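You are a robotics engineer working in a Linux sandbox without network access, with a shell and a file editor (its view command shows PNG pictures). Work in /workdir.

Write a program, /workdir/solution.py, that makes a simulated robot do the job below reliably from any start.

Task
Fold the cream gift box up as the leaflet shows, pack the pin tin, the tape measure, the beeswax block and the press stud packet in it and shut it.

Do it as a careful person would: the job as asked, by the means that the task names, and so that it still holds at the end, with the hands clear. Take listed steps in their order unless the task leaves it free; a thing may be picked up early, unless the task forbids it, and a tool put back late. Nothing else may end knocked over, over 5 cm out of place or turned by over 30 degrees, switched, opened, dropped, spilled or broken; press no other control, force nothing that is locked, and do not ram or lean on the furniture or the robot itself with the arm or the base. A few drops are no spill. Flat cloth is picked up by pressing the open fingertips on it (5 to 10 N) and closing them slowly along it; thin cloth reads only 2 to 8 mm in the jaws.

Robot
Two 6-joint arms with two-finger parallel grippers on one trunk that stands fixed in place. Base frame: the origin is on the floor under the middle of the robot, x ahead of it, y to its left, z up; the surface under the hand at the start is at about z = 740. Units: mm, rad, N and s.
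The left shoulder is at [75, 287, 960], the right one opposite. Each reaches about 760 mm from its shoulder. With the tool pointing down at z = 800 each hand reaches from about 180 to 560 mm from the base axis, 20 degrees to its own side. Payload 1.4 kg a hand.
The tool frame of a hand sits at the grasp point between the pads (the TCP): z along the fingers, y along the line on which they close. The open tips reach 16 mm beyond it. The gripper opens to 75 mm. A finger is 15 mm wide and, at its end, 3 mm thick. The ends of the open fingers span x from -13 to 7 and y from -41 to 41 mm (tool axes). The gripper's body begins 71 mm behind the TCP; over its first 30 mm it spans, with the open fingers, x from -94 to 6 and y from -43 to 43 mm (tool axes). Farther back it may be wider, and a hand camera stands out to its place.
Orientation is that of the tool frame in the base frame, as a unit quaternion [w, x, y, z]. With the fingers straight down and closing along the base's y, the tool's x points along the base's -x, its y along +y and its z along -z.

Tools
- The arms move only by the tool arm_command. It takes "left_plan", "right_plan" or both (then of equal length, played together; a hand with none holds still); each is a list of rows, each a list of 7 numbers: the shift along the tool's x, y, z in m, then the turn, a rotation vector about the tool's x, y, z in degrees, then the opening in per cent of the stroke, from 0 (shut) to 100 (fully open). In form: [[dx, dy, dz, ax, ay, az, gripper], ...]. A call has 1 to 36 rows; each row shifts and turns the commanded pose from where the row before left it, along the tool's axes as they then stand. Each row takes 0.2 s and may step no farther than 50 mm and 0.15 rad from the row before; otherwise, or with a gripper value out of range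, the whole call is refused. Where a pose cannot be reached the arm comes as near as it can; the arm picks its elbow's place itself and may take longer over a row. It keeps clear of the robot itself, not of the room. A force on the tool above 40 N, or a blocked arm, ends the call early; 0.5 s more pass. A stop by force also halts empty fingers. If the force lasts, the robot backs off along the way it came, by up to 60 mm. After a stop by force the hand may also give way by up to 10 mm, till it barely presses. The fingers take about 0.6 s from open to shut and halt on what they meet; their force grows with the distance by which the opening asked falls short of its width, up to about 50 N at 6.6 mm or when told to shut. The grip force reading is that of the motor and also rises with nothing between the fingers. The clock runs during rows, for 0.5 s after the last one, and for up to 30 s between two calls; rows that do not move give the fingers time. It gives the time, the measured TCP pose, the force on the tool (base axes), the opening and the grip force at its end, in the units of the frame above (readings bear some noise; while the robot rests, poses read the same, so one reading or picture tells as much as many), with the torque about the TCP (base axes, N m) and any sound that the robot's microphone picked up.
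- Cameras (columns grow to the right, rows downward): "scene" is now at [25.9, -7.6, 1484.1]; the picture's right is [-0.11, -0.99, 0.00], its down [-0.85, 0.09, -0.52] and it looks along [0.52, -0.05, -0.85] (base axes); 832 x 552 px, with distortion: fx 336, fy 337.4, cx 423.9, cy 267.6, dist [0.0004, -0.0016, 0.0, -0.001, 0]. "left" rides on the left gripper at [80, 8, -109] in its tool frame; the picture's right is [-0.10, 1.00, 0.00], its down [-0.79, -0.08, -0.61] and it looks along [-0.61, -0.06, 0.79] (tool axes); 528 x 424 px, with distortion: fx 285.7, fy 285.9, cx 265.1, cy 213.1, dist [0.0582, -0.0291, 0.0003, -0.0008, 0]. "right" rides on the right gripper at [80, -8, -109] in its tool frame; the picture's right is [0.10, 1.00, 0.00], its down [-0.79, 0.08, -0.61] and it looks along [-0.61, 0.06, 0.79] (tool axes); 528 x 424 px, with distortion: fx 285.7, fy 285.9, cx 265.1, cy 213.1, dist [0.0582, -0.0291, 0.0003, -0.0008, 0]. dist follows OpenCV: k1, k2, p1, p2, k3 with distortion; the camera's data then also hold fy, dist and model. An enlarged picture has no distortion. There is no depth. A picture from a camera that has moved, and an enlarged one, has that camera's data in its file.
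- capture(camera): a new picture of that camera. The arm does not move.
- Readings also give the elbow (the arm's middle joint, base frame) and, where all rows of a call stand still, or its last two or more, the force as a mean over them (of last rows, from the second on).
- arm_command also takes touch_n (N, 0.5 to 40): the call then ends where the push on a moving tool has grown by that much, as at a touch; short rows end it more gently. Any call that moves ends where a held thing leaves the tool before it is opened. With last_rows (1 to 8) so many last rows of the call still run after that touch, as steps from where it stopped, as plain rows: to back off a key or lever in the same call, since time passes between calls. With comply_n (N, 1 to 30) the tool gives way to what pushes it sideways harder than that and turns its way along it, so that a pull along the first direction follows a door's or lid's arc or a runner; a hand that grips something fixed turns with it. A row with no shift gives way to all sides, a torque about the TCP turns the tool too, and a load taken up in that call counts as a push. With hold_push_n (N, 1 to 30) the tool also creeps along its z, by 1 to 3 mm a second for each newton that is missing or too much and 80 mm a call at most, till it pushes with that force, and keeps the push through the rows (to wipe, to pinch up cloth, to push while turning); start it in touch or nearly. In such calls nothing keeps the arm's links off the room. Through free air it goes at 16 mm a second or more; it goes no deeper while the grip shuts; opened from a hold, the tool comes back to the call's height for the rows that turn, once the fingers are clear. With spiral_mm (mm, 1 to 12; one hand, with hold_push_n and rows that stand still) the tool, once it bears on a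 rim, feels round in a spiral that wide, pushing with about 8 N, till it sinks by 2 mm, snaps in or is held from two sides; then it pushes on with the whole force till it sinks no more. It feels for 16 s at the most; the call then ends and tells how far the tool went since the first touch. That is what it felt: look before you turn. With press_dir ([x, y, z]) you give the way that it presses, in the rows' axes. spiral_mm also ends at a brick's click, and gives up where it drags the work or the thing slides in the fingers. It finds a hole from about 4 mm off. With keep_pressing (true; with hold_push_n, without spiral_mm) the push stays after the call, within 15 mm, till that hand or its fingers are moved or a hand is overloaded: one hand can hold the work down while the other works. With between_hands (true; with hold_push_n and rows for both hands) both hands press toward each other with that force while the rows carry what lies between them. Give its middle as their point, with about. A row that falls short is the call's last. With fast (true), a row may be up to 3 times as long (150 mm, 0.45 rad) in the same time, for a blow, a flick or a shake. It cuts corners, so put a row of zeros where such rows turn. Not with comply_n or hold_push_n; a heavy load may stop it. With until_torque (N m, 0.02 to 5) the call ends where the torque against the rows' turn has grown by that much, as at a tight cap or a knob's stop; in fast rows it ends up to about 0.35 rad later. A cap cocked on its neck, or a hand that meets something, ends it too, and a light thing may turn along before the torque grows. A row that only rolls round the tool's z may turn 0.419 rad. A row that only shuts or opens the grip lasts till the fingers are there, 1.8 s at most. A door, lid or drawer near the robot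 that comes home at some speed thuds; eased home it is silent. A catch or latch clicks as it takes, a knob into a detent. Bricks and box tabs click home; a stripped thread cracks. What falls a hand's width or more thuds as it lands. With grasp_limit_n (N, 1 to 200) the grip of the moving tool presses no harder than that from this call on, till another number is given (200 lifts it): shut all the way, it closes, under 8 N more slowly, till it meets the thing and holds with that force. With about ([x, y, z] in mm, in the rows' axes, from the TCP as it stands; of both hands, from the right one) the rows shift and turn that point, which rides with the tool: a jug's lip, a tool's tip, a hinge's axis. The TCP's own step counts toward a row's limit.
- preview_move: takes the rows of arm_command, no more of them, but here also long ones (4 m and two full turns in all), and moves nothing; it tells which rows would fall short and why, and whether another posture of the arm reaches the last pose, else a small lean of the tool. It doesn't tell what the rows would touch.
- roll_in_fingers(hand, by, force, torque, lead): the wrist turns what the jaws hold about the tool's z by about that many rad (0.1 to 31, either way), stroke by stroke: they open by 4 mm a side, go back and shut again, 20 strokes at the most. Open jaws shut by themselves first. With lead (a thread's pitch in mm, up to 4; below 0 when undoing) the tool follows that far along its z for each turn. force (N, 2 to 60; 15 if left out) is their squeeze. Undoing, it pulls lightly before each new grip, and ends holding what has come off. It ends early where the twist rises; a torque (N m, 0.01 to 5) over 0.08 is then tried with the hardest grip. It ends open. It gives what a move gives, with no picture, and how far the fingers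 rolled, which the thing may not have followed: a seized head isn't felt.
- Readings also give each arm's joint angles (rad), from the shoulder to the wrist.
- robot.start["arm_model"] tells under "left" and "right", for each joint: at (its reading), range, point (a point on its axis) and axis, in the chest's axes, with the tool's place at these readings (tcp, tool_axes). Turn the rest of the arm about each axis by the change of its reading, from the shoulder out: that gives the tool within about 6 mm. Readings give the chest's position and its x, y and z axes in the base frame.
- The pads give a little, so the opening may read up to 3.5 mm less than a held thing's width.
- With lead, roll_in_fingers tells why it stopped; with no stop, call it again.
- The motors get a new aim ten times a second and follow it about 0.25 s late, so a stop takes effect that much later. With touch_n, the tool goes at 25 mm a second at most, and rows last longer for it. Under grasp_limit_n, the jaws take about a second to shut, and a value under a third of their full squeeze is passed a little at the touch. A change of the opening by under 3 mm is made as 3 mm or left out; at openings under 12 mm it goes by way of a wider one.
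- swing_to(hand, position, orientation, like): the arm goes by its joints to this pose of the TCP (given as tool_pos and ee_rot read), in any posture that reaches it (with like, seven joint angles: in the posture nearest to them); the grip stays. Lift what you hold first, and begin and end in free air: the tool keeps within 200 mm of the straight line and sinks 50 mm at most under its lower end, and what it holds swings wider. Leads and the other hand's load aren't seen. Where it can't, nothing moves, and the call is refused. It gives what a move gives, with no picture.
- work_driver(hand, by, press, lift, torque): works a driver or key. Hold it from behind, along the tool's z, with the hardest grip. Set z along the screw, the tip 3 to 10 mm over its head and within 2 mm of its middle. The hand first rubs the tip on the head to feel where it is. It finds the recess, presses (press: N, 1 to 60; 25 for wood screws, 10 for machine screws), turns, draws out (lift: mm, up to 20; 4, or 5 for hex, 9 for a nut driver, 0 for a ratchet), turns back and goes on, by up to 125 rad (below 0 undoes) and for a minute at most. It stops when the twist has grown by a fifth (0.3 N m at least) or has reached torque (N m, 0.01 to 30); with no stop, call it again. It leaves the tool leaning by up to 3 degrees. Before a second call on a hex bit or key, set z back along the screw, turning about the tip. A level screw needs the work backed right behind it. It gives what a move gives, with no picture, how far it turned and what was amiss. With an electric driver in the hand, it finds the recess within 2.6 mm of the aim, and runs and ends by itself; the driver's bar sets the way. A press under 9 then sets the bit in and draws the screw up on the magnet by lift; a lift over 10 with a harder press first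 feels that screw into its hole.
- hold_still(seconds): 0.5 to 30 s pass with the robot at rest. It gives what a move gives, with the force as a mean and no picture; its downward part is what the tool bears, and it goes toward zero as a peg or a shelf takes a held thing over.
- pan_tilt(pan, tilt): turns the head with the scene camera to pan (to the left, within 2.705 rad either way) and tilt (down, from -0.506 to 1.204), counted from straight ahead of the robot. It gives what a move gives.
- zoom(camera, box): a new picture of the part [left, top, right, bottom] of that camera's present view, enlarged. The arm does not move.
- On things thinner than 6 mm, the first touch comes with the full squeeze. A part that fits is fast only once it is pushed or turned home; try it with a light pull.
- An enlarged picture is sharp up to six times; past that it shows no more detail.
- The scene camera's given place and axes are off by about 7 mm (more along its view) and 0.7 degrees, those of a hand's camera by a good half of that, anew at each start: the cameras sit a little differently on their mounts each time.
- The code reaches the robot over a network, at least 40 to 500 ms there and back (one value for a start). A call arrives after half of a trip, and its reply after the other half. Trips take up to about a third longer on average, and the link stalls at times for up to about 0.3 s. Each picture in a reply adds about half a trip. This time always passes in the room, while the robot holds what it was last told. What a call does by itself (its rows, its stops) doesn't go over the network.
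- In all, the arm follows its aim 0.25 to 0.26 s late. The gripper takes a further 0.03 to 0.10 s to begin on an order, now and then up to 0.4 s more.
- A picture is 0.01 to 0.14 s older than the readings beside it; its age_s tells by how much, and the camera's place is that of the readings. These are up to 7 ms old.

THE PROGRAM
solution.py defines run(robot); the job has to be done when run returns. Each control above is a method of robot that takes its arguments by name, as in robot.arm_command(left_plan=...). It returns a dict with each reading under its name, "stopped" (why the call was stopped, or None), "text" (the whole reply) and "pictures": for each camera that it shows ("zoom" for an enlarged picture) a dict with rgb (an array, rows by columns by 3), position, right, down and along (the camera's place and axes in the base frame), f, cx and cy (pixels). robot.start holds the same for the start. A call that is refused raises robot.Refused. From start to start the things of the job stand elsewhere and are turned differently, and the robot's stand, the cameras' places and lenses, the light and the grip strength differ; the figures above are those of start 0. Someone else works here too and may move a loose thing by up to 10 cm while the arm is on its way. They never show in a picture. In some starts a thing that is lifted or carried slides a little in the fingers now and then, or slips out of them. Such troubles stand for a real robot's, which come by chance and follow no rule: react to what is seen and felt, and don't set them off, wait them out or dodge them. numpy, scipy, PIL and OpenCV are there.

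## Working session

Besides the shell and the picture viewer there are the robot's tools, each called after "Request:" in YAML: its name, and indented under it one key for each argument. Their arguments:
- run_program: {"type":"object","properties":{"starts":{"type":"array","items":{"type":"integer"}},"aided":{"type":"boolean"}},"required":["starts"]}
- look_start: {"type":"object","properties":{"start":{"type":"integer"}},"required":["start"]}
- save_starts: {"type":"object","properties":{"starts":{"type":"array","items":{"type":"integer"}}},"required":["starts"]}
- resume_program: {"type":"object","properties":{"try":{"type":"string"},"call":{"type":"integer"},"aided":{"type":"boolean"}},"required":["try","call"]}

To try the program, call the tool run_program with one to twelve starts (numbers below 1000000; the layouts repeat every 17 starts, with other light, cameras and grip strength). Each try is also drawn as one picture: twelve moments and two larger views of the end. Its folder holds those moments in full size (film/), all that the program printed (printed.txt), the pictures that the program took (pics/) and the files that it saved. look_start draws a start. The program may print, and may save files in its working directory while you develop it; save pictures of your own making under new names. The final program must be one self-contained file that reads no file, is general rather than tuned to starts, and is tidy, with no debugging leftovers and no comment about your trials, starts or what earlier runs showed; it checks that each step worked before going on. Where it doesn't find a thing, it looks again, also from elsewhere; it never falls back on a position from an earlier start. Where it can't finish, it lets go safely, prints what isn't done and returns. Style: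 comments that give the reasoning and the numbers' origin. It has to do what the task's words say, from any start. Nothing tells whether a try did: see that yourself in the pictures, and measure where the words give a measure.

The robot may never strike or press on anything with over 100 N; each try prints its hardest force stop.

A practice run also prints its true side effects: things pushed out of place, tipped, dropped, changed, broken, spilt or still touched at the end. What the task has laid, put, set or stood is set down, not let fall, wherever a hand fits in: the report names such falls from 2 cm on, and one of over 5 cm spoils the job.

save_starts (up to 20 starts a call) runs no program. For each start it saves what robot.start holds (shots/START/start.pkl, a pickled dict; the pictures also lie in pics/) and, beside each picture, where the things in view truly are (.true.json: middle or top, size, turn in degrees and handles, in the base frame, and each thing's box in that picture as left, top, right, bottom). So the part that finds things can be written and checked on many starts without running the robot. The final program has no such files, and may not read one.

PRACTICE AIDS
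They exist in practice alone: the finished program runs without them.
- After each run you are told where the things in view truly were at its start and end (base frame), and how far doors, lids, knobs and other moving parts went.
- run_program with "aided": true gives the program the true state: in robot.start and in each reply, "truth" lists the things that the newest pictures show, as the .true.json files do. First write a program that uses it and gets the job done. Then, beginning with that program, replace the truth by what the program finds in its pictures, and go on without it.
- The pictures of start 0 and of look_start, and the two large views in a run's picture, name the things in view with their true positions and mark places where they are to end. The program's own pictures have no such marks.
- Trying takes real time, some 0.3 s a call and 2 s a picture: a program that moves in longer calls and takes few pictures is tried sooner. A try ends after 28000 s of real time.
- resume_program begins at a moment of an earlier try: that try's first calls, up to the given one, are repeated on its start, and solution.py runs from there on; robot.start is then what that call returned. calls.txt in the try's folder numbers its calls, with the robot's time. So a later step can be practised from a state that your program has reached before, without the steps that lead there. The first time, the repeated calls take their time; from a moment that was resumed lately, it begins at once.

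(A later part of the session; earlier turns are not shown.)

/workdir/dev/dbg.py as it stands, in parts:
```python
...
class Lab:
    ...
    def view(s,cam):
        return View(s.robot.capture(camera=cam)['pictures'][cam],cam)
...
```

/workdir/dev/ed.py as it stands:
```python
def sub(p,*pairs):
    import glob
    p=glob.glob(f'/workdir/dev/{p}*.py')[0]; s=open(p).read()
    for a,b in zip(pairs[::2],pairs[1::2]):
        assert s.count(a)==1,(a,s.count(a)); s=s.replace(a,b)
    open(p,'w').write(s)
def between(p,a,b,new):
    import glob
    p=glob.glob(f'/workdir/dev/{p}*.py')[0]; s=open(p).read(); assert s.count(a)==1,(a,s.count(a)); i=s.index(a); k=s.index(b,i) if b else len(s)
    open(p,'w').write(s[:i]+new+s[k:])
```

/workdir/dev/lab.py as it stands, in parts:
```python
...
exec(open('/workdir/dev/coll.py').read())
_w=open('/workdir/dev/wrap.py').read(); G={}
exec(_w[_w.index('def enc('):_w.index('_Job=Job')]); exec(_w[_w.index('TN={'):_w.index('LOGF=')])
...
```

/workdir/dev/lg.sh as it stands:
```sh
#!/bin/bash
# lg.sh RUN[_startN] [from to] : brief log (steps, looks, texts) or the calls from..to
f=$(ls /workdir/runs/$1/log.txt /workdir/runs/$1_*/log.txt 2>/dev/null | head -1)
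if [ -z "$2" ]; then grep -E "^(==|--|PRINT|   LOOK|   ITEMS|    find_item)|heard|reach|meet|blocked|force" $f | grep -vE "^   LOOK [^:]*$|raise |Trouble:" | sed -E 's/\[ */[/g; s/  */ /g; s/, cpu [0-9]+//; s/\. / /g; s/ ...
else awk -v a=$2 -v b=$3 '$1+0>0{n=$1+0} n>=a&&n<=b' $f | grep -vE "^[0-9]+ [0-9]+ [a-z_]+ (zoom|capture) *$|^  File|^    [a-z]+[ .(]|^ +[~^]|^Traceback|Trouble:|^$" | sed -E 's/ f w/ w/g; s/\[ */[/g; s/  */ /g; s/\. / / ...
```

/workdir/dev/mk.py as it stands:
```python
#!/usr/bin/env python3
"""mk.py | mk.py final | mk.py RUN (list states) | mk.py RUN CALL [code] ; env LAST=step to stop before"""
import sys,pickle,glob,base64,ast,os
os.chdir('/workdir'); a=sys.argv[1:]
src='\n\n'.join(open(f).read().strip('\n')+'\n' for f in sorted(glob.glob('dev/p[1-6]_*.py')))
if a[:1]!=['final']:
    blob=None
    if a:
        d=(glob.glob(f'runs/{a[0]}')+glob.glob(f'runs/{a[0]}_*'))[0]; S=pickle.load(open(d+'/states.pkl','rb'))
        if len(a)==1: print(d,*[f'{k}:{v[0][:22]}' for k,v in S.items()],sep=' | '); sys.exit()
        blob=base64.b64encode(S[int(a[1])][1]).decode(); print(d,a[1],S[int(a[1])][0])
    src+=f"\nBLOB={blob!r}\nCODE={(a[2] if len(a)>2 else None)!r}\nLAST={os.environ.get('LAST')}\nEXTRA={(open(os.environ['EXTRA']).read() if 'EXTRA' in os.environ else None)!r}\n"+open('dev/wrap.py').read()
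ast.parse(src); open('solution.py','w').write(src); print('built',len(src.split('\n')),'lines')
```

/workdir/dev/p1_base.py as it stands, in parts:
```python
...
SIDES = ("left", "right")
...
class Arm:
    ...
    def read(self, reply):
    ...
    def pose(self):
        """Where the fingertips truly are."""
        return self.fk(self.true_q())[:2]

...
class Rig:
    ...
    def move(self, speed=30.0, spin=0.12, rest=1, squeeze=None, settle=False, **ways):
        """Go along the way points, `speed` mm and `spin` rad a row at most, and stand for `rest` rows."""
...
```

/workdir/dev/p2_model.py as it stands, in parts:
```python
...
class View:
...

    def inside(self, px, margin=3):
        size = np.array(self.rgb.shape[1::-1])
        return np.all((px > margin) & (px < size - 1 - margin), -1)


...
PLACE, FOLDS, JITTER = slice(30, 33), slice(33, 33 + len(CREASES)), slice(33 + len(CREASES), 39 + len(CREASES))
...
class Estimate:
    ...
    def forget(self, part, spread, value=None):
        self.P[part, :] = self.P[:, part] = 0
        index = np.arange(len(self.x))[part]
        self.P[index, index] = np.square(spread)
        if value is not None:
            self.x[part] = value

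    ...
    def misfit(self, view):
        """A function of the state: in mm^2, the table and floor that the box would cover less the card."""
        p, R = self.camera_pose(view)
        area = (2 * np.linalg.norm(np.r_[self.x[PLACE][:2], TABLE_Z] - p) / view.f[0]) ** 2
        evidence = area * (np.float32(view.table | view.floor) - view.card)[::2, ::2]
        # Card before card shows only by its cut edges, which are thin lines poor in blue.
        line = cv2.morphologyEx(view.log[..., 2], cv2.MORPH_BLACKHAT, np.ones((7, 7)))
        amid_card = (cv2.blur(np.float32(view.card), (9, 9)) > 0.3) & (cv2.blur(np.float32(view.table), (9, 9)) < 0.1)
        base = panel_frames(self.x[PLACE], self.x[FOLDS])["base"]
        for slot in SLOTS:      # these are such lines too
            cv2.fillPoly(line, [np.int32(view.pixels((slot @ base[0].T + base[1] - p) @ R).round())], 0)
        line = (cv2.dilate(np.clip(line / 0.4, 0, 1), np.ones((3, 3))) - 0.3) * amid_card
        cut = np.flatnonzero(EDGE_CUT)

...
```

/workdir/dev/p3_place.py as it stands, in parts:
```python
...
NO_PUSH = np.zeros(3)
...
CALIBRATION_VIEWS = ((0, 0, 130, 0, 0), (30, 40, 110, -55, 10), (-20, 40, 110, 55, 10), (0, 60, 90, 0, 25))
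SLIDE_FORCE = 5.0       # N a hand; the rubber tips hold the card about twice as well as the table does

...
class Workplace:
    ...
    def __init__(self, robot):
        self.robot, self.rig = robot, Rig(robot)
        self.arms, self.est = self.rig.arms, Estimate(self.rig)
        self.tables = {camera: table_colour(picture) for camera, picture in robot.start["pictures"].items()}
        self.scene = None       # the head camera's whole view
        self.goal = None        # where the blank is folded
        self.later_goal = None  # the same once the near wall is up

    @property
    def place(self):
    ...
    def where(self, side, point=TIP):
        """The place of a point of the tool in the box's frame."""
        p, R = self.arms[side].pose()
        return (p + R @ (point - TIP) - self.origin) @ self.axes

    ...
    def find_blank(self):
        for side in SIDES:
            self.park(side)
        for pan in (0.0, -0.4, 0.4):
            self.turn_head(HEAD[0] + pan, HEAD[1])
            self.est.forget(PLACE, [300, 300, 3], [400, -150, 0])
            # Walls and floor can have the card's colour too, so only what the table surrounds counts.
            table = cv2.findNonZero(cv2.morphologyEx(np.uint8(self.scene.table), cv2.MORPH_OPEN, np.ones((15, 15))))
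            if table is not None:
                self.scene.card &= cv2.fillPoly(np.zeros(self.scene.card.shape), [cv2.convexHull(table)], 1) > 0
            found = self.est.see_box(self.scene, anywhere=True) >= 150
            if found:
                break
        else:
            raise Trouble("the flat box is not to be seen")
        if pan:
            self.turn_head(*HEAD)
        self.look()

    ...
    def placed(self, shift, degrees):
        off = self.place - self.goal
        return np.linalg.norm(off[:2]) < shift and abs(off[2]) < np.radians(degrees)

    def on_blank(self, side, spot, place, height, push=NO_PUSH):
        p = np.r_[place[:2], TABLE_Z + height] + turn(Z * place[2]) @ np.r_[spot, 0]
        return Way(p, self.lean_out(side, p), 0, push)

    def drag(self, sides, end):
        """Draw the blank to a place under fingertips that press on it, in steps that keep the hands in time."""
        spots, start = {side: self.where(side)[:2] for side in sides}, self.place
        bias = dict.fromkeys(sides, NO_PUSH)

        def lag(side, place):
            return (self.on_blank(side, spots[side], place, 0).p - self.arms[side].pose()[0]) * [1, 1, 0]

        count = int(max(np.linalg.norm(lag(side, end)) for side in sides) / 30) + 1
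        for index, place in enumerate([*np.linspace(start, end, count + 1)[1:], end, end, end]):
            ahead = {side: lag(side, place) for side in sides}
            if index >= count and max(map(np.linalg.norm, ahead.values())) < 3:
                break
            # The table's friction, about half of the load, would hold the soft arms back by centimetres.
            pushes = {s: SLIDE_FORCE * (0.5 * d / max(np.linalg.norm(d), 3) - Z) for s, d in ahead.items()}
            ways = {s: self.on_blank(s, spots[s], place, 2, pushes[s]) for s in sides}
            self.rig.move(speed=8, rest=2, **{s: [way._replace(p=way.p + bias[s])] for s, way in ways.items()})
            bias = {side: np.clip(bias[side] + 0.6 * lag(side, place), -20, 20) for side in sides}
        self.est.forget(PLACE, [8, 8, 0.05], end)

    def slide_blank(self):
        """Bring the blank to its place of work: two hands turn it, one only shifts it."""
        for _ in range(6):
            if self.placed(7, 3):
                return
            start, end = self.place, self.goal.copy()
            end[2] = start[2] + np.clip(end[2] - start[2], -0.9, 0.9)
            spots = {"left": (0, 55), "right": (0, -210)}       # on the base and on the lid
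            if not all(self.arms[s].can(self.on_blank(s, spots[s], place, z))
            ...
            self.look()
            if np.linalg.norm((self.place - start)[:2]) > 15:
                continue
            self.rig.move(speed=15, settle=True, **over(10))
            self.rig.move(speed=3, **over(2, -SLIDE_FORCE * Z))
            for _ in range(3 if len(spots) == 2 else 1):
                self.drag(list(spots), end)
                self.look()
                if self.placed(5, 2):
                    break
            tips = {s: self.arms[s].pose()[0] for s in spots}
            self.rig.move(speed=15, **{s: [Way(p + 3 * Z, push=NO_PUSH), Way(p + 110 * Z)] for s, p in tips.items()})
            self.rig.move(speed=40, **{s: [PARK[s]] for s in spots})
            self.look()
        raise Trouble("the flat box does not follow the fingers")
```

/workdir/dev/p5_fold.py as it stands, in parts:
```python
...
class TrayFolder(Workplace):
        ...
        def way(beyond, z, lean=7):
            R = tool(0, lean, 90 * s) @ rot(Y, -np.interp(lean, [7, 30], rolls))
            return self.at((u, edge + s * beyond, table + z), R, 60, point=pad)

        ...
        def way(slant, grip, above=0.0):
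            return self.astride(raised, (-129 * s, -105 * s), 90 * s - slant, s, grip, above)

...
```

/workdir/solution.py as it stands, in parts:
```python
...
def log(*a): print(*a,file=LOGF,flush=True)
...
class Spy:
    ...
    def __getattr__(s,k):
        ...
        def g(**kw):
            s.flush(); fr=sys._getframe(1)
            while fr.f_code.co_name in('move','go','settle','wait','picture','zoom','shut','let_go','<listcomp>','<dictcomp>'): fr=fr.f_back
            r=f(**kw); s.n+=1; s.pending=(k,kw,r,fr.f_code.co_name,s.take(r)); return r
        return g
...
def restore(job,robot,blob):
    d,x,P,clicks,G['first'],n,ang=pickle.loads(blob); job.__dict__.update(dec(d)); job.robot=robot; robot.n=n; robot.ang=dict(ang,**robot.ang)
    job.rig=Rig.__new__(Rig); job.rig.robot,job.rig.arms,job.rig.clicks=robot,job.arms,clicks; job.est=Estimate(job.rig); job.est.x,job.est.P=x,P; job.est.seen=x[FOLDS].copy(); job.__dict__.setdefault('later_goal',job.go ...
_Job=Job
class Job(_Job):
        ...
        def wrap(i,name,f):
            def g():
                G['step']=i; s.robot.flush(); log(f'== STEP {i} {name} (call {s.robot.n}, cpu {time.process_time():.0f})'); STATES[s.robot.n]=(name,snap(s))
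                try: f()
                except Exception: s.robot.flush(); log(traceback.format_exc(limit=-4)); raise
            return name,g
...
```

```bash
cd /workdir; W=170 dev/lg.sh 081_start4264 752 800 | cut -c1-140; for r in runs/080_* runs/081_* runs/076_*; do echo -n "$(basename $r | sed s/start//): "; awk '/STEP 4 /{f=1} /STEP 5 /{f=0} f&&/ drag /{n++} f&&/slide_blank.*f\[/{m++} END{printf m"/"n"  "}' $r/log.txt; done
```

```text
752 park R[-118 -353 222] e[-1 -1.5 1.8] w75.1 
== STEP 10 fold in the near front ear (call 752, cpu 47)
 LOOK [387.8 -120.7 4.8] d[-0.2 -4.7 -0.2] nfe:-22>-24/102 nbe:89>91/90
754 slide_blank L[3 45 116] e[2.9 -10.5 6.3] w0.0 R[-1 -210 110] e[-0.5 -0.4 0.5] w0.0 
 LOOK [387.7 -120.6 4.8] d[-0.3 -4.6 -0.2] nfe:-24>-25/102 nbe:91>90/90
756 slide_blank L[-1 46 11] e[-0.9 -8.8 0.7] w0.0 R[-1 -210 9] e[-1.1 -0.3 -0.6] w0.0 
757 slide_blank L[-2 53 3] e[-2.4 -1.9 -7 ] w0.0 
758 slide_blank L[2 59 9] e[2 4.2 -1 ] w0.0 
759 slide_blank L[4 53 14] e[4.3 -2.2 3.9] w0.0 
760 slide_blank L[-1 59 2] e[-0.9 3.6 -0.2] f[0 0 -5] w0.0 R[-4 -210 2] e[-4.1 0.5 0.1] f[0 0 -5] w0.0 
761 drag L[-13 72 2] e[-1.9 2.4 -0.1] f[-1.7 1.8 -5 ] w0.0 R[15 -191 3] e[4.8 7.5 0.8] f[1.9 1.6 -5 ] w0.0 
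762 drag L[4 52 10] e[13.5 -16.2 7.9] f[1.5 -2 -5 ] w0.0 R[13 -194 2] e[6 9.1 0.2] f[-1.3 -2.1 -5 ] w0.0 
763 drag L[-20 82 2] e[-1.4 3.5 -0.2] f[-1.6 1.9 -5 ] w0.0 R[5 -205 3] e[-0.9 0.7 0.8] f[-1.4 -2.1 -5 ] w0.0 
764 drag L[-3 56 2] e[10 -14.4 0.4] f[1.5 -2 -5 ] w0.0 R[18 -191 5] e[8.6 10.5 3 ] f[1.6 1.9 -5 ] w0.0 
 LOOK [395.8 -142.7 5 ] d[-0.2 -4.7 -0 ] nfe:-25>-1/102 nbe:90>92/90
767 drag L[-16 90 2] e[1.9 -5.4 -0.4] f[-1.2 2.2 -5 ] w0.0 R[14 -151 2] e[1.4 -0.1 0.4] f[0.3 2.5 -5 ] w0.0 
768 drag L[-32 118 1] e[-3.7 2.9 -0.9] f[-1.1 2.2 -5 ] w0.0 R[14 -122 2] e[0.1 10.5 0.4] f[0.1 2.5 -5 ] w0.0 
769 drag L[-15 94 6] e[10.4 -17.6 3.8] f[1.5 -2 -5 ] w0.0 R[15 -135 2] e[0.8 3.7 0.3] f[0.2 -2.5 -5 ] w0.0 
770 drag L[-37 124 1] e[-5 1.6 -0.5] f[-1.4 2.1 -5 ] w0.0 R[15 -133 2] e[0.9 4.2 0.2] f[-0.3 2.1 -5 ] w0.0 
771 drag L[-27 115 2] e[-0.5 -0.6 -0 ] f[1.7 -1.9 -5 ] w0.0 R[15 -135 2] e[1.1 1.9 0.5] f[-0.2 0.4 -5 ] w0.0 
 LOOK [379.9 -114.9 9.9] d[-0.1 -4.9 -0.1] nfe:-1>-1/102 nbe:92>91/90
773 drag L[1 88 1] e[4 -2.5 -0.6] f[1.3 2.1 -5 ] w0.0 R[21 -157 2] e[3.1 4.7 0.4] f[1.5 2 -5 ] w0.0 
774 drag L[-10 95 2] e[-4.6 3.1 -0.4] f[-2.1 1.3 -5 ] w0.0 R[20 -159 2] e[4.4 4.9 -0.1] f[-1.4 -2.1 -5 ] w0.0 
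775 drag L[12 82 5] e[13.3 -7.9 2.8] f[2.1 -1.4 -5 ] w0.0 R[17 -161 2] e[2.7 4.2 0.1] f[-1.9 -1.6 -5 ] w0.0 
776 drag L[-26 102 2] e[-15.2 7.3 -0.5] f[-2.1 1.3 -5 ] w0.0 R[18 -160 3] e[3.8 5.6 1 ] f[0.5 -0.1 -5 ] w0.0 
 LOOK [357.6 -101.2 13.4] d[0.6 -4.2 -0.6] nfe:-1>-1/102 nbe:91>96/90
778 slide_blank L[1 81 119] e[1.4 -3.8 7.1] w0.0 R[29 -179 115] e[1.6 0.1 2.2] w0.0 
779 slide_blank L[80 480 222] e[-4.5 5.5 1.9] w75.1 R[-145 -355 219] e[-1 -0.1 -0.6] w75.1 
 LOOK [353.2 -97.7 14 ] d[1.2 -4.7 -1 ] nfe:-1>-1/102 nbe:96>91/90
781 slide_blank L[2 49 117] e[1.8 -6.2 6.7] w0.0 R[0 -212 112] e[0.2 -2.3 1.9] w0.0 
 LOOK [353.2 -97.7 14 ] d[1.2 -4.7 -1 ] nfe:-1>-1/102 nbe:91>90/90
783 slide_blank L[-2 55 12] e[-2 -0 1.7] w0.0 R[-2 -210 10] e[-2.3 -0 -0.4] w0.0 
784 slide_blank L[0 54 10] e[0.6 -1.2 0.5] w0.0 R[1 -209 9] e[1.1 0.6 -0.7] w0.0 
785 slide_blank L[-2 58 2] e[-1.8 3.4 -0.4] f[0 0 -5] w0.0 R[-3 -208 2] e[-3 2 0.2] f[0 0 -5] w0.0 
786 drag L[22 44 2] e[9.1 -4.8 0.1] f[2.1 -1.4 -5 ] w0.0 R[3 -221 2] e[0.8 -4 0.4] f[1.2 -2.2 -5 ] w0.0 
787 drag L[29 37 2] e[6.9 -5.5 0.1] f[1.9 -1.6 -5 ] w0.0 R[9 -227 3] e[2.3 -3 0.6] f[1.7 -1.9 -5 ] w0.0 
 LOOK [367.9 -107.3 13.3] d[0.9 -4.3 -0.7] nfe:-1>-1/102 nbe:90>93/90
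789 drag L[41 39 2] e[8.4 -4.3 -0.1] f[2.3 -1 -5 ] w0.0 R[2 -224 3] e[1.4 -3.9 0.6] f[0.4 -2.5 -5 ] w0.0 
790 drag L[24 48 2] e[-3.3 2.4 -0.2] f[-2.2 1.1 -5 ] w0.0 R[1 -220 2] e[0.9 -3 0.3] f[-0.8 2.4 -5 ] w0.0 
791 drag L[37 40 2] e[5.4 -2.9 0.1] f[2.2 -1.3 -5 ] w0.0 R[2 -220 3] e[1.9 -2.8 0.5] f[-0 0.6 -5 ] w0.0 
792 drag L[35 41 2] e[6.1 -3.9 -0.3] f[-2.1 1.3 -5 ] w0.0 R[2 -220 3] e[2.1 -3 0.7] f[-0.8 0.1 -5 ] w0.0 
 LOOK [374.3 -111.7 12.4] d[0.3 -4.7 -0.6] nfe:-1>-1/102 nbe:93>91/90
794 drag L[46 44 2] e[6.7 -2.2 -0.1] f[2.5 -0.3 -5 ] w0.0 R[-1 -215 2] e[0.5 -0.9 0.2] f[-0.9 0.2 -5 ] w0.0 
795 drag L[32 49 2] e[-2.7 2 -0.3] f[-2.4 0.8 -5 ] w0.0 R[-1 -215 2] e[0.7 -1.5 0.2] f[-0.4 0.7 -5 ] w0.0 
796 drag L[47 43 2] e[7.7 -2.3 -0 ] f[2.2 -1.1 -5 ] w0.0 R[-1 -215 2] e[1.3 -2 0.4] f[-0.3 0.8 -5 ] w0.0 
797 drag L[29 51 2] e[-5.6 4.1 -0 ] f[-2.3 0.9 -5 ] w0.0 R[-3 -213 3] e[-0.3 -0.2 0.7] f[-0.6 0.7 -5 ] w0.0 far=90
 LOOK [369.4 -110.2 13 ] d[1.4 -4.2 -1 ] nfe:-1>-1/102 nbe:91>96/90
799 slide_blank L[39 49 118] e[4.8 1.1 6.1] w0.0 R[3 -216 116] e[3.1 -1.3 3.1] w0.0 
800 slide_blank L[66 492 224] e[-5.9 5.1 3.8] w75.1 R[-151 -345 219] e[-0.2 -0 -1.1] w74.8 
080_3401: 1/9  080_3403: 2/25  080_3404: 1/12  080_3407: 1/10  080_3408: 1/13  080_3411: 2/22  080_3412: 1/9  080_3414: 2/20  080_3415: 1/19  080_3416: 2/17  081_4250: 1/16  081_4252: 13/175  081_4253: 2/19  081_4255: 3/35  081_4256: 2/17  081_4259: 1/16  081_4260: /  081_4262: 1/12  081_4263: 1/6  081_4264: 2/17  076_0: 2/20  076_1: 1/6  076_10: 1/15  076_13: 1/11  076_2: 3/29  076_4: 1/9  076_5: 1/12  076_6: 1/11  076_7: 1/7  076_8: 2/20  
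```

```bash
cd /workdir; grep -c "held_back" dev/p5_fold.py; cat > /tmp/e.py <<'E'
exec(open('/workdir/dev/ed.py').read())
sub('p3','''        bias = dict.fromkeys(sides, NO_PUSH)
''','''        bias = dict.fromkeys(sides, NO_PUSH)
        # Near its shoulder an arm is stiff, and presses only if it is sent below where it touches.
        depths = {side: min(self.where(side)[2], 2) - 3 for side in sides}
''','''            # The table's friction, about half of the load, would hold the soft arms back by centimetres.
            pushes = {s: SLIDE_FORCE * (0.5 * d / max(np.linalg.norm(d), 3) - Z) for s, d in ahead.items()}
            ways = {s: self.on_blank(s, spots[s], place, 2, pushes[s]) for s in sides}
''','''            # The table's friction, at least a quarter of the load, would hold the soft arms back by centimetres.
            pushes = {s: SLIDE_FORCE * (0.25 * d / max(np.linalg.norm(d), 4) - Z) for s, d in ahead.items()}
            ways = {s: self.on_blank(s, spots[s], place, depths[s], pushes[s]) for s in sides}
''','''                if self.placed(5, 2):
                    break
''','''                slipped = max(np.linalg.norm(self.where(s)[:2] - spot) for s, spot in spots.items())
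                if self.placed(5, 2) or slipped > 35:
                    break
''','''            # Walls and floor can have the card's colour too, so only what the table surrounds counts.
            table = cv2.findNonZero(cv2.morphologyEx(np.uint8(self.scene.table), cv2.MORPH_OPEN, np.ones((15, 15))))
            if table is not None:
                self.scene.card &= cv2.fillPoly(np.zeros(self.scene.card.shape), [cv2.convexHull(table)], 1) > 0
''','''            self.scene.card &= self.scene.over_table()      # the room's walls have the card's colour too
''')
sub('p2','''    def inside(self, px, margin=3):
''','''    def over_table(self):
        """The pixels that the table surrounds."""
        table = cv2.findNonZero(cv2.morphologyEx(np.uint8(self.table), cv2.MORPH_OPEN, np.ones((15, 15))))
        return self.table if table is None else cv2.fillPoly(np.zeros(self.card.shape), [cv2.convexHull(table)], 1) > 0

    def inside(self, px, margin=3):
''','''        evidence = area * (np.float32(view.table | view.floor) - view.card)[::2, ::2]
''','''        # Sunlit floor has the card's tint, but is brighter than the card on the table.
        over_table, light = view.over_table(), view.log[..., 1]
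        card = view.card & (over_table | (light < np.percentile(np.append(light[view.card & over_table], 0), 90)))
        evidence = area * (np.float32(view.table | view.floor) - card)[::2, ::2]
''')
E
python3 /tmp/e.py; awk 'length>120{print FILENAME": "FNR}' dev/p[1-6]_*.py; time python3 dev/evl.py 081_start4264 081_start4263 080_start3401 080_start3407 080_start3416 076_start8 | tail -30
```

```text
3
081_start4263 372 n341 2.0s ffe:90>105/96 nfe:95>95/95 nbe:92>92/90
081_start4263 427 n306 3.4s front:48>90/89 rim:50>43/73 inner:57>48/106 ffe:100>100/90 nfe:91>91/90 nbe:95>93/90
081_start4263 429 n267 2.2s rim:51>52/73 inner:46>41/106 ffe:99>99/90 nfe:91>91/90 nbe:93>92/90
081_start4263 435 n247 2.2s rim:52>53/73 inner:41>41/106 ffe:98>97/90 nfe:90>91/90 nbe:91>92/90
080_start3401 307 n291 1.8s ffe:90>105/96 nfe:97>96/95 nbe:95>97/96
080_start3401 326 n286 1.9s front:30>39/37 ffe:105>104/96 nfe:95>94/95 nbe:97>98/96
080_start3401 400 n237 1.0s back:30>35/91 lid:6>4/3
080_start3401 419 n253 0.4s nw:107>104/92
080_start3401 432 n271 2.0s back:20>21/21 lid:9>6/5 flap:-8>-3/-0 fw:94>98/96 nw:105>101/92
080_start3401 450 n236 0.3s nw:97>100/92
080_start3401 583 n145 1.7s lid:62>62/62 flap:60>56/57 nw:94>76/92
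080_start3401 586 n154 0.8s lid:62>63/62 flap:60>56/57 nw:77>66/92
080_start3401 592 n139 1.4s lid:62>65/64 flap:64>58/59 nw:66>61/92
080_start3407 387 n221 1.7s ffe:90>105/96 nfe:99>98/98 nbe:97>96/96
080_start3407 471 n189 1.0s back:30>34/91 lid:6>2/0
080_start3407 634 n169 1.6s lid:62>61/60 flap:60>56/57 nw:94>73/94
080_start3407 637 n174 1.4s lid:62>62/61 flap:60>56/57 nw:73>68/94
080_start3407 642 n153 1.5s lid:62>64/63 flap:64>57/59 nw:66>69/94
080_start3407 658 n216 1.5s lid:78>81/81 flap:95>94/94 nw:71>76/94
080_start3407 671 n220 1.3s lid:80>92/94 flap:88>87/86 nw:76>84/94
080_start3416 349 n291 1.8s ffe:90>105/94 nfe:95>97/97 nbe:94>92/92
080_start3416 442 n200 1.0s back:30>34/90 lid:6>1/0
080_start3416 624 n190 1.6s lid:62>62/61 flap:60>55/56 nw:92>78/94
080_start3416 627 n201 0.7s lid:62>63/62 flap:60>55/56 nw:80>76/94
080_start3416 633 n205 1.4s lid:62>65/64 flap:64>57/58 nw:72>71/94
080_start3416 648 n278 1.5s lid:78>82/82 flap:95>83/94 nw:71>76/94
080_start3416 660 n289 0.7s lid:80>92/94 flap:88>87/86 nw:77>82/94
076_start8 464 n254 1.0s back:30>34/90 lid:6>-0/0
076_start8 667 n332 0.7s lid:80>91/94 flap:88>74/86 nw:89>89/90
393 median 1.3 >7: 40 >15: 25
real	1m58.069s
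user	2m59.956s
sys	0m0.590s
```

```bash
cd /workdir; grep -h "STEP 12" runs/081_start4263/log.txt; LAST=7 python3 dev/mk.py 081_start4252 68
```

```text
== STEP 12 fold up the front wall (call 372, cpu 28)
runs/081_start4252 68 slide the box there
built 2081 lines
```

Request:
resume_program:
  try: "081_start4252"
  call: 68
  aided: true

```text
start 4252: the program ran to its end; ended at 770 s after 415 calls; force stops 0; side effects: none; picture: runs/086_start4252/film.png
truly, at the start (base frame, mm): cream gift box middle [373.0, -191.0, 741.0], turned 143.0 degrees; pin tin middle [315.0, 43.0, 749.0], turned 147.0 degrees; cream gift box inside top [372.0, -192.0, 742.0], turned 143.0 degrees; tape measure middle [368.0, 205.0, 750.0], turned 140.0 degrees; beeswax block middle [280.0, 205.0, 749.0], turned 14.0 degrees; press stud packet middle [487.0, 67.0, 749.0], turned -156.0 degrees; cream gift box right front ear middle [339.0, -31.0, 741.0], turned to -0.0 degrees (shut 90.0, open 0.0); cream gift box right side middle [274.0, -116.0, 741.0], turned to 0.0 degrees (shut 90.0, open 0.0); cream gift box right back ear middle [211.0, -201.0, 741.0], turned to 0.0 degrees (shut 90.0, open 0.0); cream gift box back wall middle [309.0, -276.0, 741.0], turned to -0.0 degrees (shut 90.0, open 0.0); cream gift box front wall middle [438.0, -105.0, 741.0], turned to -0.0 degrees (shut 90.0, open 0.0); cream gift box inner wall middle [473.0, -58.0, 741.0], turned to -0.0 degrees (shut 90.0, open 0.0); cream gift box wall top middle [456.0, -81.0, 741.0], turned to -0.0 degrees (shut 90.0, open 0.0); cream gift box right lid wing middle [153.0, -293.0, 741.0], turned to 0.0 degrees (shut 90.0, open 0.0); cream gift box left side middle [472.0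, -265.0, 741.0], turned to 0.0 degrees (shut 90.0, open 0.0); cream gift box lid middle [246.0, -359.0, 741.0], turned to -0.0 degrees (shut 90.0, open 0.0)
truly, at the end (base frame, mm): cream gift box middle [391.0, -105.0, 741.0], turned -176.0 degrees; pin tin middle [461.0, 188.0, 749.0], turned 175.0 degrees; cream gift box inside top [391.0, -106.0, 742.0], turned -176.0 degrees; tape measure middle [368.0, 205.0, 750.0], turned 140.0 degrees; beeswax block middle [280.0, 205.0, 749.0], turned 14.0 degrees; press stud packet middle [545.0, 239.0, 749.0], turned 175.0 degrees; cream gift box lid flap middle [414.0, -414.0, 741.0], turned to 0.1 degrees (shut 90.0, open 0.0); cream gift box right lid wing middle [293.0, -327.0, 741.0], turned to 0.1 degrees (shut 90.0, open 0.0); cream gift box lid middle [407.0, -315.0, 741.0], turned to 0.0 degrees (shut 90.0, open 0.0); cream gift box right back ear middle [276.0, -220.0, 741.0], turned to 0.1 degrees (shut 90.0, open 0.0); cream gift box left lid wing middle [521.0, -310.0, 741.0], turned to 0.1 degrees (shut 90.0, open 0.0); cream gift box back wall middle [399.0, -212.0, 741.0], turned to -0.0 degrees (shut 90.0, open 0.0); cream gift box inner wall middle [378.0, 61.0, 741.0], turned to -0.0 degrees (shut 90.0, open 0.0); box leaflet middle [664.0, -341.0, 873.0], turned -92.0 degrees; cream gift box left back ear middle [522.0, -202.0, 741.0], turned to 0.1 degrees (shut 90.0, open 0.0); cream gift box wall top middle [380.0, 32.0, 741.0], turned to -0.0 degrees (shut 90.0, open 0.0)
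truly, parts that move: cream gift box right front ear turns from 90 (shut) to 0 (open) degrees: -0 at the start, -0 to -0 on the way, 0 at the end; cream gift box right side turns from 90 (shut) to 0 (open) degrees: 0 at the start, 0 to 0 on the way, 0 at the end; cream gift box right back ear turns from 90 (shut) to 0 (open) degrees: 0 at the start, 0 to 0.1 on the way, 0.1 at the end; cream gift box back wall turns from 90 (shut) to 0 (open) degrees: -0 at the start, -0 to -0 on the way, -0 at the end; cream gift box front wall turns from 90 (shut) to 0 (open) degrees: -0 at the start, -0 to -0 on the way, 0 at the end; cream gift box inner wall turns from 90 (shut) to 0 (open) degrees: -0 at the start, -0 to -0 on the way, -0 at the end; cream gift box wall top turns from 90 (shut) to 0 (open) degrees: -0 at the start, -0 to -0 on the way, -0 at the end; cream gift box right lid wing turns from 90 (shut) to 0 (open) degrees: 0 at the start, 0 to 0.1 on the way, 0.1 at the end
Trying to slide the box there: the flat box does not follow the fingers
Trying to slide the box there: the flat box does not follow the fingers
Trying to slide the box there: the flat box does not follow the fingers
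Not done: slide the box there; calibrate the arms there; fold up the near side wall
calls 483 t 770 cpu 24
```

```bash
cd /workdir; r=$(ls runs | tail -1); echo $r; W=150 dev/lg.sh $r 68 300 | grep -v "calibrate\|see_outline\| park \|push_wall" | cut -c1-125 | head -90
```

```text
086_start4252
69 slide_blank R[1 -41 111] e[0.5 -0.6 0.7] w0.0 
 LOOK [369.4 -194.5 -37.6] d[-3.6 -3.5 -0.6]
71 slide_blank R[-1 -41 10] e[-0.6 -0.7 0.3] w0.0 
72 slide_blank R[-2 -42 -1] e[-1.4 -1.7 -2.7] f[0 0 -5] w0.0 
73 drag R[-13 -31 1] e[2.1 -14.1 4.5] f[-0.6 1.1 -5 ] w0.0 
74 drag R[-23 -9 0] e[7.6 -25.7 3.8] f[-0.5 1.2 -5 ] w0.0 
75 drag R[-38 25 0] e[10 -26.4 3.6] f[-0.5 1.1 -5 ] w0.0 
76 drag R[-40 29 0] e[8.9 -24.5 4.1] f[-0.7 1.1 -5 ] w0.0 
77 drag R[-40 29 0] e[8.9 -24.4 4 ] f[-0.8 1 -5 ] w0.0 
78 drag R[-40 29 0] e[8.9 -24.2 4.1] f[-0.8 1 -5 ] w0.0 
 LOOK [380.4 -123.8 -35.6] d[-3.6 -3.8 -0.6]
80 slide_blank R[-2 -34 112] e[4.8 -1.4 1.3] w0.0 
81 slide_blank R[142 -339 218] e[-0.2 -2.5 -1.6] w74.8 
 LOOK [380.5 -123.5 -35.6] d[-3.5 -3.5 -0.6]
83 slide_blank L[0 54 109] e[0.4 -1.1 -0.8] w0.0 R[0 -209 108] e[0.3 1.4 -1.6] w0.0 
 LOOK [380.4 -123.6 -35.6] d[-3.6 -3.6 -0.6]
85 slide_blank L[0 53 9] e[-0.4 -1.9 -1.4] w0.0 R[-2 -211 10] e[-2.2 -0.9 0 ] w0.0 
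86 slide_blank L[-2 54 8] e[-2.1 -1.5 -1.9] w0.0 R[1 -208 10] e[1.3 1.5 -0.3] w0.0 
87 slide_blank L[-2 53 8] e[-2.2 -1.7 -1.8] w0.0 R[2 -208 11] e[1.6 1.7 0.8] w0.0 
88 slide_blank L[1 55 9] e[1 0 -1.4] w0.0 R[-1 -210 9] e[-0.8 -0.2 -1.1] w0.0 
89 slide_blank L[-3 57 0] e[-3.4 1.8 -2.4] f[0 0 -5] w0.0 R[-1 -211 0] e[-1.2 -0.9 -1.5] f[0 0 -5] w0.0 
90 drag L[-5 57 -1] e[6.6 -0.5 2.5] f[-1.2 0.1 -5 ] w0.0 R[3 -212 0] e[-22.9 -4.5 2.6] f[1.2 0.2 -5 ] w0.0 
91 drag L[-13 57 0] e[11.8 -1.7 3.3] f[-1.2 0 -5 ] w0.0 R[40 -206 0] e[-25.7 -8.7 2.5] f[1.2 0.3 -5 ] w0.0 
92 drag L[-27 57 0] e[10.4 -1 3.4] f[-1.2 0 -5 ] w0.0 R[71 -192 -1] e[-26.3 -8.9 2 ] f[1.1 0.5 -5 ] w0.0 
93 drag L[-31 56 0] e[14.5 -0.3 3.1] f[-1.2 -0.3 -5 ] w0.0 R[76 -189 -1] e[-46.4 -20.4 1.9] f[1.1 0.6 -5 ] w0.0 
94 drag L[-41 54 0] e[15 0.3 3.3] f[-1.2 -0.3 -5 ] w0.0 R[78 -187 -2] e[-66.6 -34.1 0.8] f[1 0.7 -5 ] w0.0 
95 drag L[-52 49 0] e[11.3 -0 3.6] f[-1.1 -0.6 -5 ] w0.0 R[107 -166 -2] e[-58.1 -32.7 0.5] f[1 0.8 -5 ] w0.0 
96 drag L[-52 49 0] e[10.2 -0.4 3.3] f[0.8 -0 -5 ] w0.0 R[108 -165 -2] e[-56.8 -33.3 0.6] f[1 0.8 -5 ] w0.0 
97 drag L[-52 50 0] e[9.1 0.1 3.1] f[0.7 0.1 -5 ] w0.0 R[108 -164 -2] e[-55.8 -34.1 0.7] f[1 0.8 -5 ] w0.0 
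98 drag L[-52 49 0] e[7.9 -0.6 3.1] f[0.6 -0.1 -5 ] w0.0 R[108 -164 -2] e[-54.9 -35.1 0.7] f[1 0.8 -5 ] w0.0 
 LOOK [394 -115.7 -13.1] d[-3 -3.7 -1.1]
100 slide_blank L[-40 55 108] e[0.7 0.9 -1.5] w0.0 R[24 -204 108] e[-0.9 -0.4 0.1] w0.0 
101 slide_blank L[-175 471 220] e[-1.1 2.8 0.3] w74.5 R[-15 -377 219] e[-5.2 -0.6 -0.9] w74.8 
 LOOK [395.2 -115.7 -12.9] d[-2.8 -3.7 -0.9]
103 slide_blank L[-2 55 112] e[-1.6 0.1 1.6] w0.0 R[1 -211 108] e[0.7 -0.8 -1.6] w0.0 
 LOOK [395.3 -115.6 -12.9] d[-2.7 -3.6 -0.9]
105 slide_blank L[-1 53 11] e[-0.6 -2.4 0.8] w0.0 R[-2 -211 10] e[-1.7 -0.5 -0.1] w0.0 
106 slide_blank L[-2 53 10] e[-1.7 -1.4 0.3] w0.0 R[-2 -211 10] e[-2.1 -0.7 -0.3] w0.0 
107 slide_blank L[-1 55 10] e[-1 0 0.3] w0.0 R[-2 -210 10] e[-1.7 -0.1 0.2] w0.0 
108 slide_blank R[0 -210 10] e[0.3 0.2 -0.2] w0.0 
109 slide_blank L[-5 57 -1] e[-4.7 2.4 -2.6] f[0 0 -5] w0.0 R[-2 -210 -1] e[-1.6 0.2 -2.9] f[0 0 -5] w0.0 
110 drag L[-6 57 0] e[11.1 0.3 3.2] f[-1.2 -0 -5 ] w0.0 R[-1 -210 0] e[-22.2 -2.6 4.2] f[1.2 0.1 -5 ] w0.0 
111 drag L[-20 54 0] e[15.9 -1.3 3.5] f[-1.2 -0.1 -5 ] w0.0 R[0 -209 -2] e[-57.8 -9.7 2.3] f[1.2 0.2 -5 ] w0.0 
112 drag L[-39 54 0] e[14.1 -0.5 3.7] f[-1.2 -0 -5 ] w0.0 R[17 -203 -2] e[-69.2 -13.7 1.8] f[1.2 0.3 -5 ] w0.0 
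113 drag L[-40 53 0] e[14.5 -0.7 3.8] f[-0.6 -0.1 -5 ] w0.0 R[20 -202 -2] e[-65.9 -13 2 ] f[1.2 0.3 -5 ] w0.0 
114 drag L[-40 53 0] e[15 -0.9 3.8] f[-0.4 0 -5 ] w0.0 R[20 -202 -2] e[-65.6 -13.2 2 ] f[1.2 0.3 -5 ] w0.0 
115 drag L[-40 53 0] e[15.6 -0.9 3.9] f[-0.3 0.1 -5 ] w0.0 R[21 -202 -2] e[-65.4 -13.1 2.1] f[1.2 0.3 -5 ] w0.0 
 LOOK [395.6 -110.2 -8 ] d[-3.4 -4.2 -1 ]
117 slide_blank L[-33 52 110] e[2.6 1.2 -0.3] w0.0 R[4 -209 109] e[0.9 -0.9 0.8] w0.0 
118 slide_blank L[-133 477 219] e[0.2 0.5 -0.8] w74.5 R[-45 -381 219] e[-2.1 -1.7 -1.4] w74.8 
 LOOK [398.8 -110.1 -7.7] d[-3.2 -4.1 -0.7]
120 slide_blank L[-2 52 111] e[-2.3 -3.5 1 ] w0.0 R[0 -209 108] e[0.1 1.1 -2.1] w0.0 
 LOOK [399 -110.1 -7.8] d[-3 -4.1 -0.8]
122 slide_blank L[-1 51 11] e[-1.1 -4.4 1.4] w0.0 R[-1 -209 9] e[-0.9 1 -0.5] w0.0 
123 slide_blank L[1 54 9] e[0.7 -1.4 -0.7] w0.0 
124 slide_blank L[-1 55 8] e[-0.7 0.2 -2.4] w0.0 
125 slide_blank L[-1 56 7] e[-1 0.8 -2.5] w0.0 
126 slide_blank L[-6 60 -1] e[-5.9 4.6 -2.7] f[0 0 -5] w0.0 R[-5 -210 1] e[-5.4 0 -1 ] f[0 0 -5] w0.0 
127 drag L[-9 59 0] e[14.6 2 3.3] f[-1.2 -0.2 -5 ] w0.0 R[-5 -210 0] e[-23.3 -0.9 1.6] f[1.2 0 -5 ] w0.0 
128 drag L[-33 52 0] e[16.9 0.7 3.7] f[-1.2 -0.2 -5 ] w0.0 R[1 -209 -1] e[-55.5 -6 0.6] f[1.2 0.2 -5 ] w0.0 
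129 drag L[-39 52 0] e[15.3 0.1 3.8] f[-1.2 0.1 -5 ] w0.0 R[4 -209 -2] e[-57.8 -6 0.2] f[1.2 0.2 -5 ] w0.0 
130 drag L[-40 51 0] e[15.3 -1.7 3.7] f[-0.5 0.2 -5 ] w0.0 R[4 -208 -2] e[-57.7 -5.4 0.2] f[1.2 0.2 -5 ] w0.0 
131 drag L[-39 52 0] e[16.5 -1.8 3.8] f[-0.2 0.7 -5 ] w0.0 R[5 -208 -2] e[-57.3 -5.1 0.1] f[1.2 0.1 -5 ] w0.0 
 LOOK [398 -109 -5.6] d[-3 -4 -0.6]
133 slide_blank L[-35 53 111] e[1.6 0.4 0.5] w0.0 R[0 -210 109] e[1.8 -0.4 0.8] w0.0 
134 slide_blank L[-114 482 220] e[1.2 2.1 0.2] w74.5 R[-61 -380 216] e[0 -1.5 -4.4] w75.1 
 LOOK [397.7 -108.9 -5.5] d[-3.3 -3.9 -0.5]
136 slide_blank L[-3 54 111] e[-2.8 -1 1.2] w0.0 R[2 -212 108] e[1.6 -1.9 -2.2] w0.0 
 LOOK [397.8 -108.8 -5.5] d[-3.2 -3.8 -0.5]
138 slide_blank L[-2 54 10] e[-2.3 -1.3 -0.1] w0.0 R[0 -209 9] e[-0.1 1 -0.9] w0.0 
139 slide_blank L[1 56 9] e[0.9 1.2 -1.1] w0.0 
140 slide_blank L[1 56 9] e[1.4 1.2 -0.8] w0.0 R[1 -209 9] e[1 1 -0.7] w0.0 
141 slide_blank L[1 56 9] e[1.3 1.1 -0.7] w0.0 R[1 -210 10] e[0.9 0.3 -0.4] w0.0 
142 slide_blank L[-4 60 -1] e[-3.9 4.9 -2.7] f[0 0 -5] w0.0 R[-7 -211 1] e[-7.1 -0.7 -1.1] f[0 0 -5] w0.0 
143 drag L[-7 59 0] e[12.8 1.6 3.5] f[-1.2 -0.2 -5 ] w0.0 R[-6 -211 0] e[-20 0.4 1.9] f[1.2 -0 -5 ] w0.0 
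144 drag L[-26 52 0] e[16.9 -0.5 3.8] f[-1.2 -0.2 -5 ] w0.0 R[-3 -211 -1] e[-49.5 -2.7 0.9] f[1.2 0.1 -5 ] w0.0 
145 drag L[-32 52 0] e[16.2 -1.6 4 ] f[-1.2 0.2 -5 ] w0.0 R[1 -210 -1] e[-52.7 -2.5 0.9] f[1.2 0.1 -5 ] w0.0 
146 drag L[-33 52 0] e[17.2 -3 3.9] f[-0.9 0.5 -5 ] w0.0 R[2 -210 -1] e[-52.2 -1.8 0.9] f[1.2 0.1 -5 ] w0.0 
147 drag L[-34 52 0] e[17.9 -4.5 3.8] f[-0.7 0.6 -5 ] w0.0 R[2 -211 -1] e[-52.2 -2.1 0.8] f[1.2 0.1 -5 ] w0.0 
 LOOK [396 -108.5 -3.5] d[-4 -4.5 -0.5]
149 drag L[-30 52 0] e[12.9 5 2.7] f[-1.2 -0.5 -5 ] w0.0 R[-5 -211 0] e[-18.3 0.4 4.4] f[1.2 -0 -5 ] w0.0 
150 drag L[-46 44 0] e[17.4 5.2 3.2] f[-1.2 -0.5 -5 ] w0.0 R[-3 -210 -1] e[-45.5 -1.8 2.9] f[1.2 0.1 -5 ] w0.0 
151 drag L[-51 41 1] e[18.1 4 3.7] f[-1.2 -0.3 -5 ] w0.0 R[-3 -210 -1] e[-53.8 -2.3 2.7] f[1.2 0.1 -5 ] w0.0 
152 drag L[-53 41 1] e[18.6 3.1 3.4] f[-1.2 0.1 -5 ] w0.0 R[-3 -210 -1] e[-53.8 -2.2 2.7] f[1.2 0.1 -5 ] w0.0 
153 drag L[-54 40 0] e[19 2 3.3] f[-0.7 0.3 -5 ] w0.0 R[-2 -210 -1] e[-53.6 -1.9 2.7] f[1.2 0.1 -5 ] w0.0 
 LOOK [394.8 -108.5 -2.9] d[-4.2 -4.5 -0.9]
155 slide_blank L[-49 42 111] e[3.4 1.3 0.1] w0.0 R[-3 -212 110] e[0.9 -1.7 1.9] w0.0 
156 slide_blank L[-89 487 221] e[-0.1 2.1 0.6] w75.1 R[-79 -376 218] e[-2.9 -0.1 -2.2] w74.8 
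 LOOK [394.6 -108.4 -2.8] d[-4.4 -4.4 -0.8]
158 slide_blank L[0 51 109] e[-0.4 -4 -0.7] w0.0 R[-1 -210 109] e[-0.5 -0.2 -1.1] w0.0 
```

```bash
cd /workdir; cat > /tmp/e.py <<'E'
exec(open('/workdir/dev/ed.py').read())
between('p3','    def drag(self','    def slide_blank','''    def drag(self, sides, end):
        """Draw the blank to a place under fingertips that press on it, in steps that keep the hands in time."""
        spots, start = {side: self.where(side)[:2] for side in sides}, self.place
        bias = dict.fromkeys(sides, NO_PUSH)
        # Near its shoulder an arm is stiff, and presses only if it is sent below where it touches.
        depths = {side: min(self.where(side)[2], 2) - 1 for side in sides}

        def lag(side, place):
            return (self.on_blank(side, spots[side], place, 0).p - self.arms[side].pose()[0]) * [1, 1, 0]

        count = int(max(np.linalg.norm(lag(side, end)) for side in sides) / 30) + 1
        for index, place in enumerate([*np.linspace(start, end, count + 1)[1:], *[end] * 4]):
            ahead = {side: lag(side, place) for side in sides}
            if index >= count and max(map(np.linalg.norm, ahead.values())) < 3:
                break
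            # The table's friction would hold the soft arms back by centimetres; their lag tells how large it is.
            along = {s: d / max(np.linalg.norm(d), 4) for s, d in ahead.items()}
            ways = {s: self.on_blank(s, spots[s], place, depths[s], self.friction[s] * along[s] - SLIDE_FORCE * Z)
                    for s in sides}
            self.rig.move(speed=8, rest=2, **{s: [way._replace(p=way.p + bias[s])] for s, way in ways.items()})
            for s in sides:
                short, give = lag(s, place) @ along[s], max(along[s] @ self.arms[s].give(along[s]), 6)
                self.friction[s] = np.clip(self.friction[s] + 0.7 * short / give, 0.5, 6)
                bias[s] = np.clip(bias[s] + 0.5 * (lag(s, place) - short * along[s]), -15, 15)
        self.est.forget(PLACE, [8, 8, 0.05], end)

''')
sub('p3','''        self.later_goal = None  # the same once the near wall is up
''','''        self.later_goal = None  # the same once the near wall is up
        self.friction = dict.fromkeys(SIDES, 0.3 * SLIDE_FORCE)     # N, of the blank that is slid under a hand
''','SLIDE_FORCE = 5.0       # N a hand; the rubber tips hold the card about twice as well as the table does','SLIDE_FORCE = 5.0       # N a hand; the rubber tips hold the card better than the table does')
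E
python3 /tmp/e.py
python3 - <<'E'
s=open('/workdir/dev/wrap.py').read()
s=s.replace("job.__dict__.setdefault('later_goal',job.goal)","job.__dict__.setdefault('later_goal',job.goal); job.__dict__.setdefault('friction',dict.fromkeys(SIDES,1.5))")
s=s.replace("            r=f(**kw); s.n+=1;","            if s.n>G.get('cap',1e9): raise RuntimeError('cap')\n            r=f(**kw); s.n+=1;")
open('/workdir/dev/wrap.py','w').write(s)
E
echo "G['cap']=125" > /tmp/cap.py; LAST=5 EXTRA=/tmp/cap.py python3 dev/mk.py 081_start4252 68
```

```text
runs/081_start4252 68 slide the box there
built 2087 lines
```

Request:
resume_program:
  try: "081_start4252"
  call: 68
  aided: true

```text
start 4252: the program crashed; ended at 223 s after 58 calls; force stops 0; side effects: kit box is still touched; kit box lid is still touched; picture: runs/087_start4252/film.png
truly, at the start (base frame, mm): cream gift box middle [373.0, -191.0, 741.0], turned 143.0 degrees; pin tin middle [315.0, 43.0, 749.0], turned 147.0 degrees; cream gift box inside top [372.0, -192.0, 742.0], turned 143.0 degrees; tape measure middle [368.0, 205.0, 750.0], turned 140.0 degrees; beeswax block middle [280.0, 205.0, 749.0], turned 14.0 degrees; press stud packet middle [487.0, 67.0, 749.0], turned -156.0 degrees; cream gift box right front ear middle [339.0, -31.0, 741.0], turned to -0.0 degrees (shut 90.0, open 0.0); cream gift box right side middle [274.0, -116.0, 741.0], turned to 0.0 degrees (shut 90.0, open 0.0); cream gift box right back ear middle [211.0, -201.0, 741.0], turned to 0.0 degrees (shut 90.0, open 0.0); cream gift box back wall middle [309.0, -276.0, 741.0], turned to -0.0 degrees (shut 90.0, open 0.0); cream gift box front wall middle [438.0, -105.0, 741.0], turned to -0.0 degrees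 (shut 90.0, open 0.0); cream gift box inner wall middle [473.0, -58.0, 741.0], turned to -0.0 degrees (shut 90.0, open 0.0); cream gift box wall top middle [456.0, -81.0, 741.0], turned to -0.0 degrees (shut 90.0, open 0.0); cream gift box right lid wing middle [153.0, -293.0, 741.0], turned to 0.0 degrees (shut 90.0, open 0.0); cream gift box left side middle [472.0, -265.0, 741.0], turned to 0.0 degrees (shut 90.0, open 0.0); cream gift box lid middle [246.0, -359.0, 741.0], turned to -0.0 degrees (shut 90.0, open 0.0)
truly, at the end (base frame, mm): cream gift box middle [381.0, -107.0, 741.0], turned 176.0 degrees; pin tin middle [461.0, 188.0, 749.0], turned 175.0 degrees; cream gift box inside top [381.0, -108.0, 742.0], turned 176.0 degrees; tape measure middle [368.0, 205.0, 750.0], turned 140.0 degrees; beeswax block middle [280.0, 205.0, 749.0], turned 14.0 degrees; press stud packet middle [545.0, 239.0, 749.0], turned 175.0 degrees; cream gift box front wall middle [388.0, 0.0, 741.0], turned to 0.0 degrees (shut 90.0, open 0.0); cream gift box left lid wing middle [480.0, -328.0, 741.0], turned to 0.1 degrees (shut 90.0, open 0.0); cream gift box lid middle [366.0, -317.0, 741.0], turned to 0.0 degrees (shut 90.0, open 0.0); cream gift box wall top middle [390.0, 30.0, 741.0], turned to 0.0 degrees (shut 90.0, open 0.0); cream gift box back wall middle [373.0, -214.0, 741.0], turned to -0.0 degrees (shut 90.0, open 0.0); cream gift box inner wall middle [392.0, 60.0, 741.0], turned to 0.0 degrees (shut 90.0, open 0.0); cream gift box left back ear middle [496.0, -221.0, 741.0], turned to 0.0 degrees (shut 90.0, open 0.0); cream gift box right front ear middle [265.0, 8.0, 741.0], turned to 0.0 degrees (shut 90.0, open 0.0); cream gift box right side middle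 [257.0, -98.0, 741.0], turned to 0.0 degrees (shut 90.0, open 0.0); cream gift box lid flap middle [359.0, -416.0, 741.0], turned to 0.1 degrees (shut 90.0, open 0.0)
truly, parts that move: cream gift box right front ear turns from 90 (shut) to 0 (open) degrees: -0 at the start, -0 to -0 on the way, 0 at the end; cream gift box right side turns from 90 (shut) to 0 (open) degrees: 0 at the start, 0 to 0 on the way, 0 at the end; cream gift box right back ear turns from 90 (shut) to 0 (open) degrees: 0 at the start, 0 to 0 on the way, 0 at the end; cream gift box back wall turns from 90 (shut) to 0 (open) degrees: -0 at the start, -0 to -0 on the way, -0 at the end; cream gift box front wall turns from 90 (shut) to 0 (open) degrees: -0 at the start, -0 to -0 on the way, 0 at the end; cream gift box inner wall turns from 90 (shut) to 0 (open) degrees: -0 at the start, -0 to -0 on the way, 0 at the end; cream gift box wall top turns from 90 (shut) to 0 (open) degrees: -0 at the start, -0 to -0 on the way, 0 at the end; cream gift box right lid wing turns from 90 (shut) to 0 (open) degrees: 0 at the start, 0 to 0.1 on the way, 0.1 at the end
calls 126 t 223 cpu 4
Traceback (most recent call last):
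  File "solution.py", line 2084, in run
    try: _run(sp)
         ~~~~^^^^
  File "solution.py", line 1947, in run
    step()
    ~~~~^^
  File "solution.py", line 2032, in g
    try: f()
         ~^^
  File "solution.py", line 1040, in slide_blank
    self.look()
    ~~~~~~~~~^^
  File "solution.py", line 2040, in look
    try: _Job.look(s)
         ~~~~~~~~~^^^
  File "solution.py", line 904, in look
    view = self.zoom(np.vstack(corners(panel_frames(self.place, self.est.x[FOLDS]))), margin)
  File "solution.py", line 897, in zoom
    reply = self.robot.zoom(camera="scene", box=[int(c) for c in (*(middle - half), *(middle + half))])
  File "solution.py", line 2002, in g
    if s.n>G.get('cap',1e9): raise RuntimeError('cap')
                             ^^^^^^^^^^^^^^^^^^^^^^^^^
RuntimeError: cap
```

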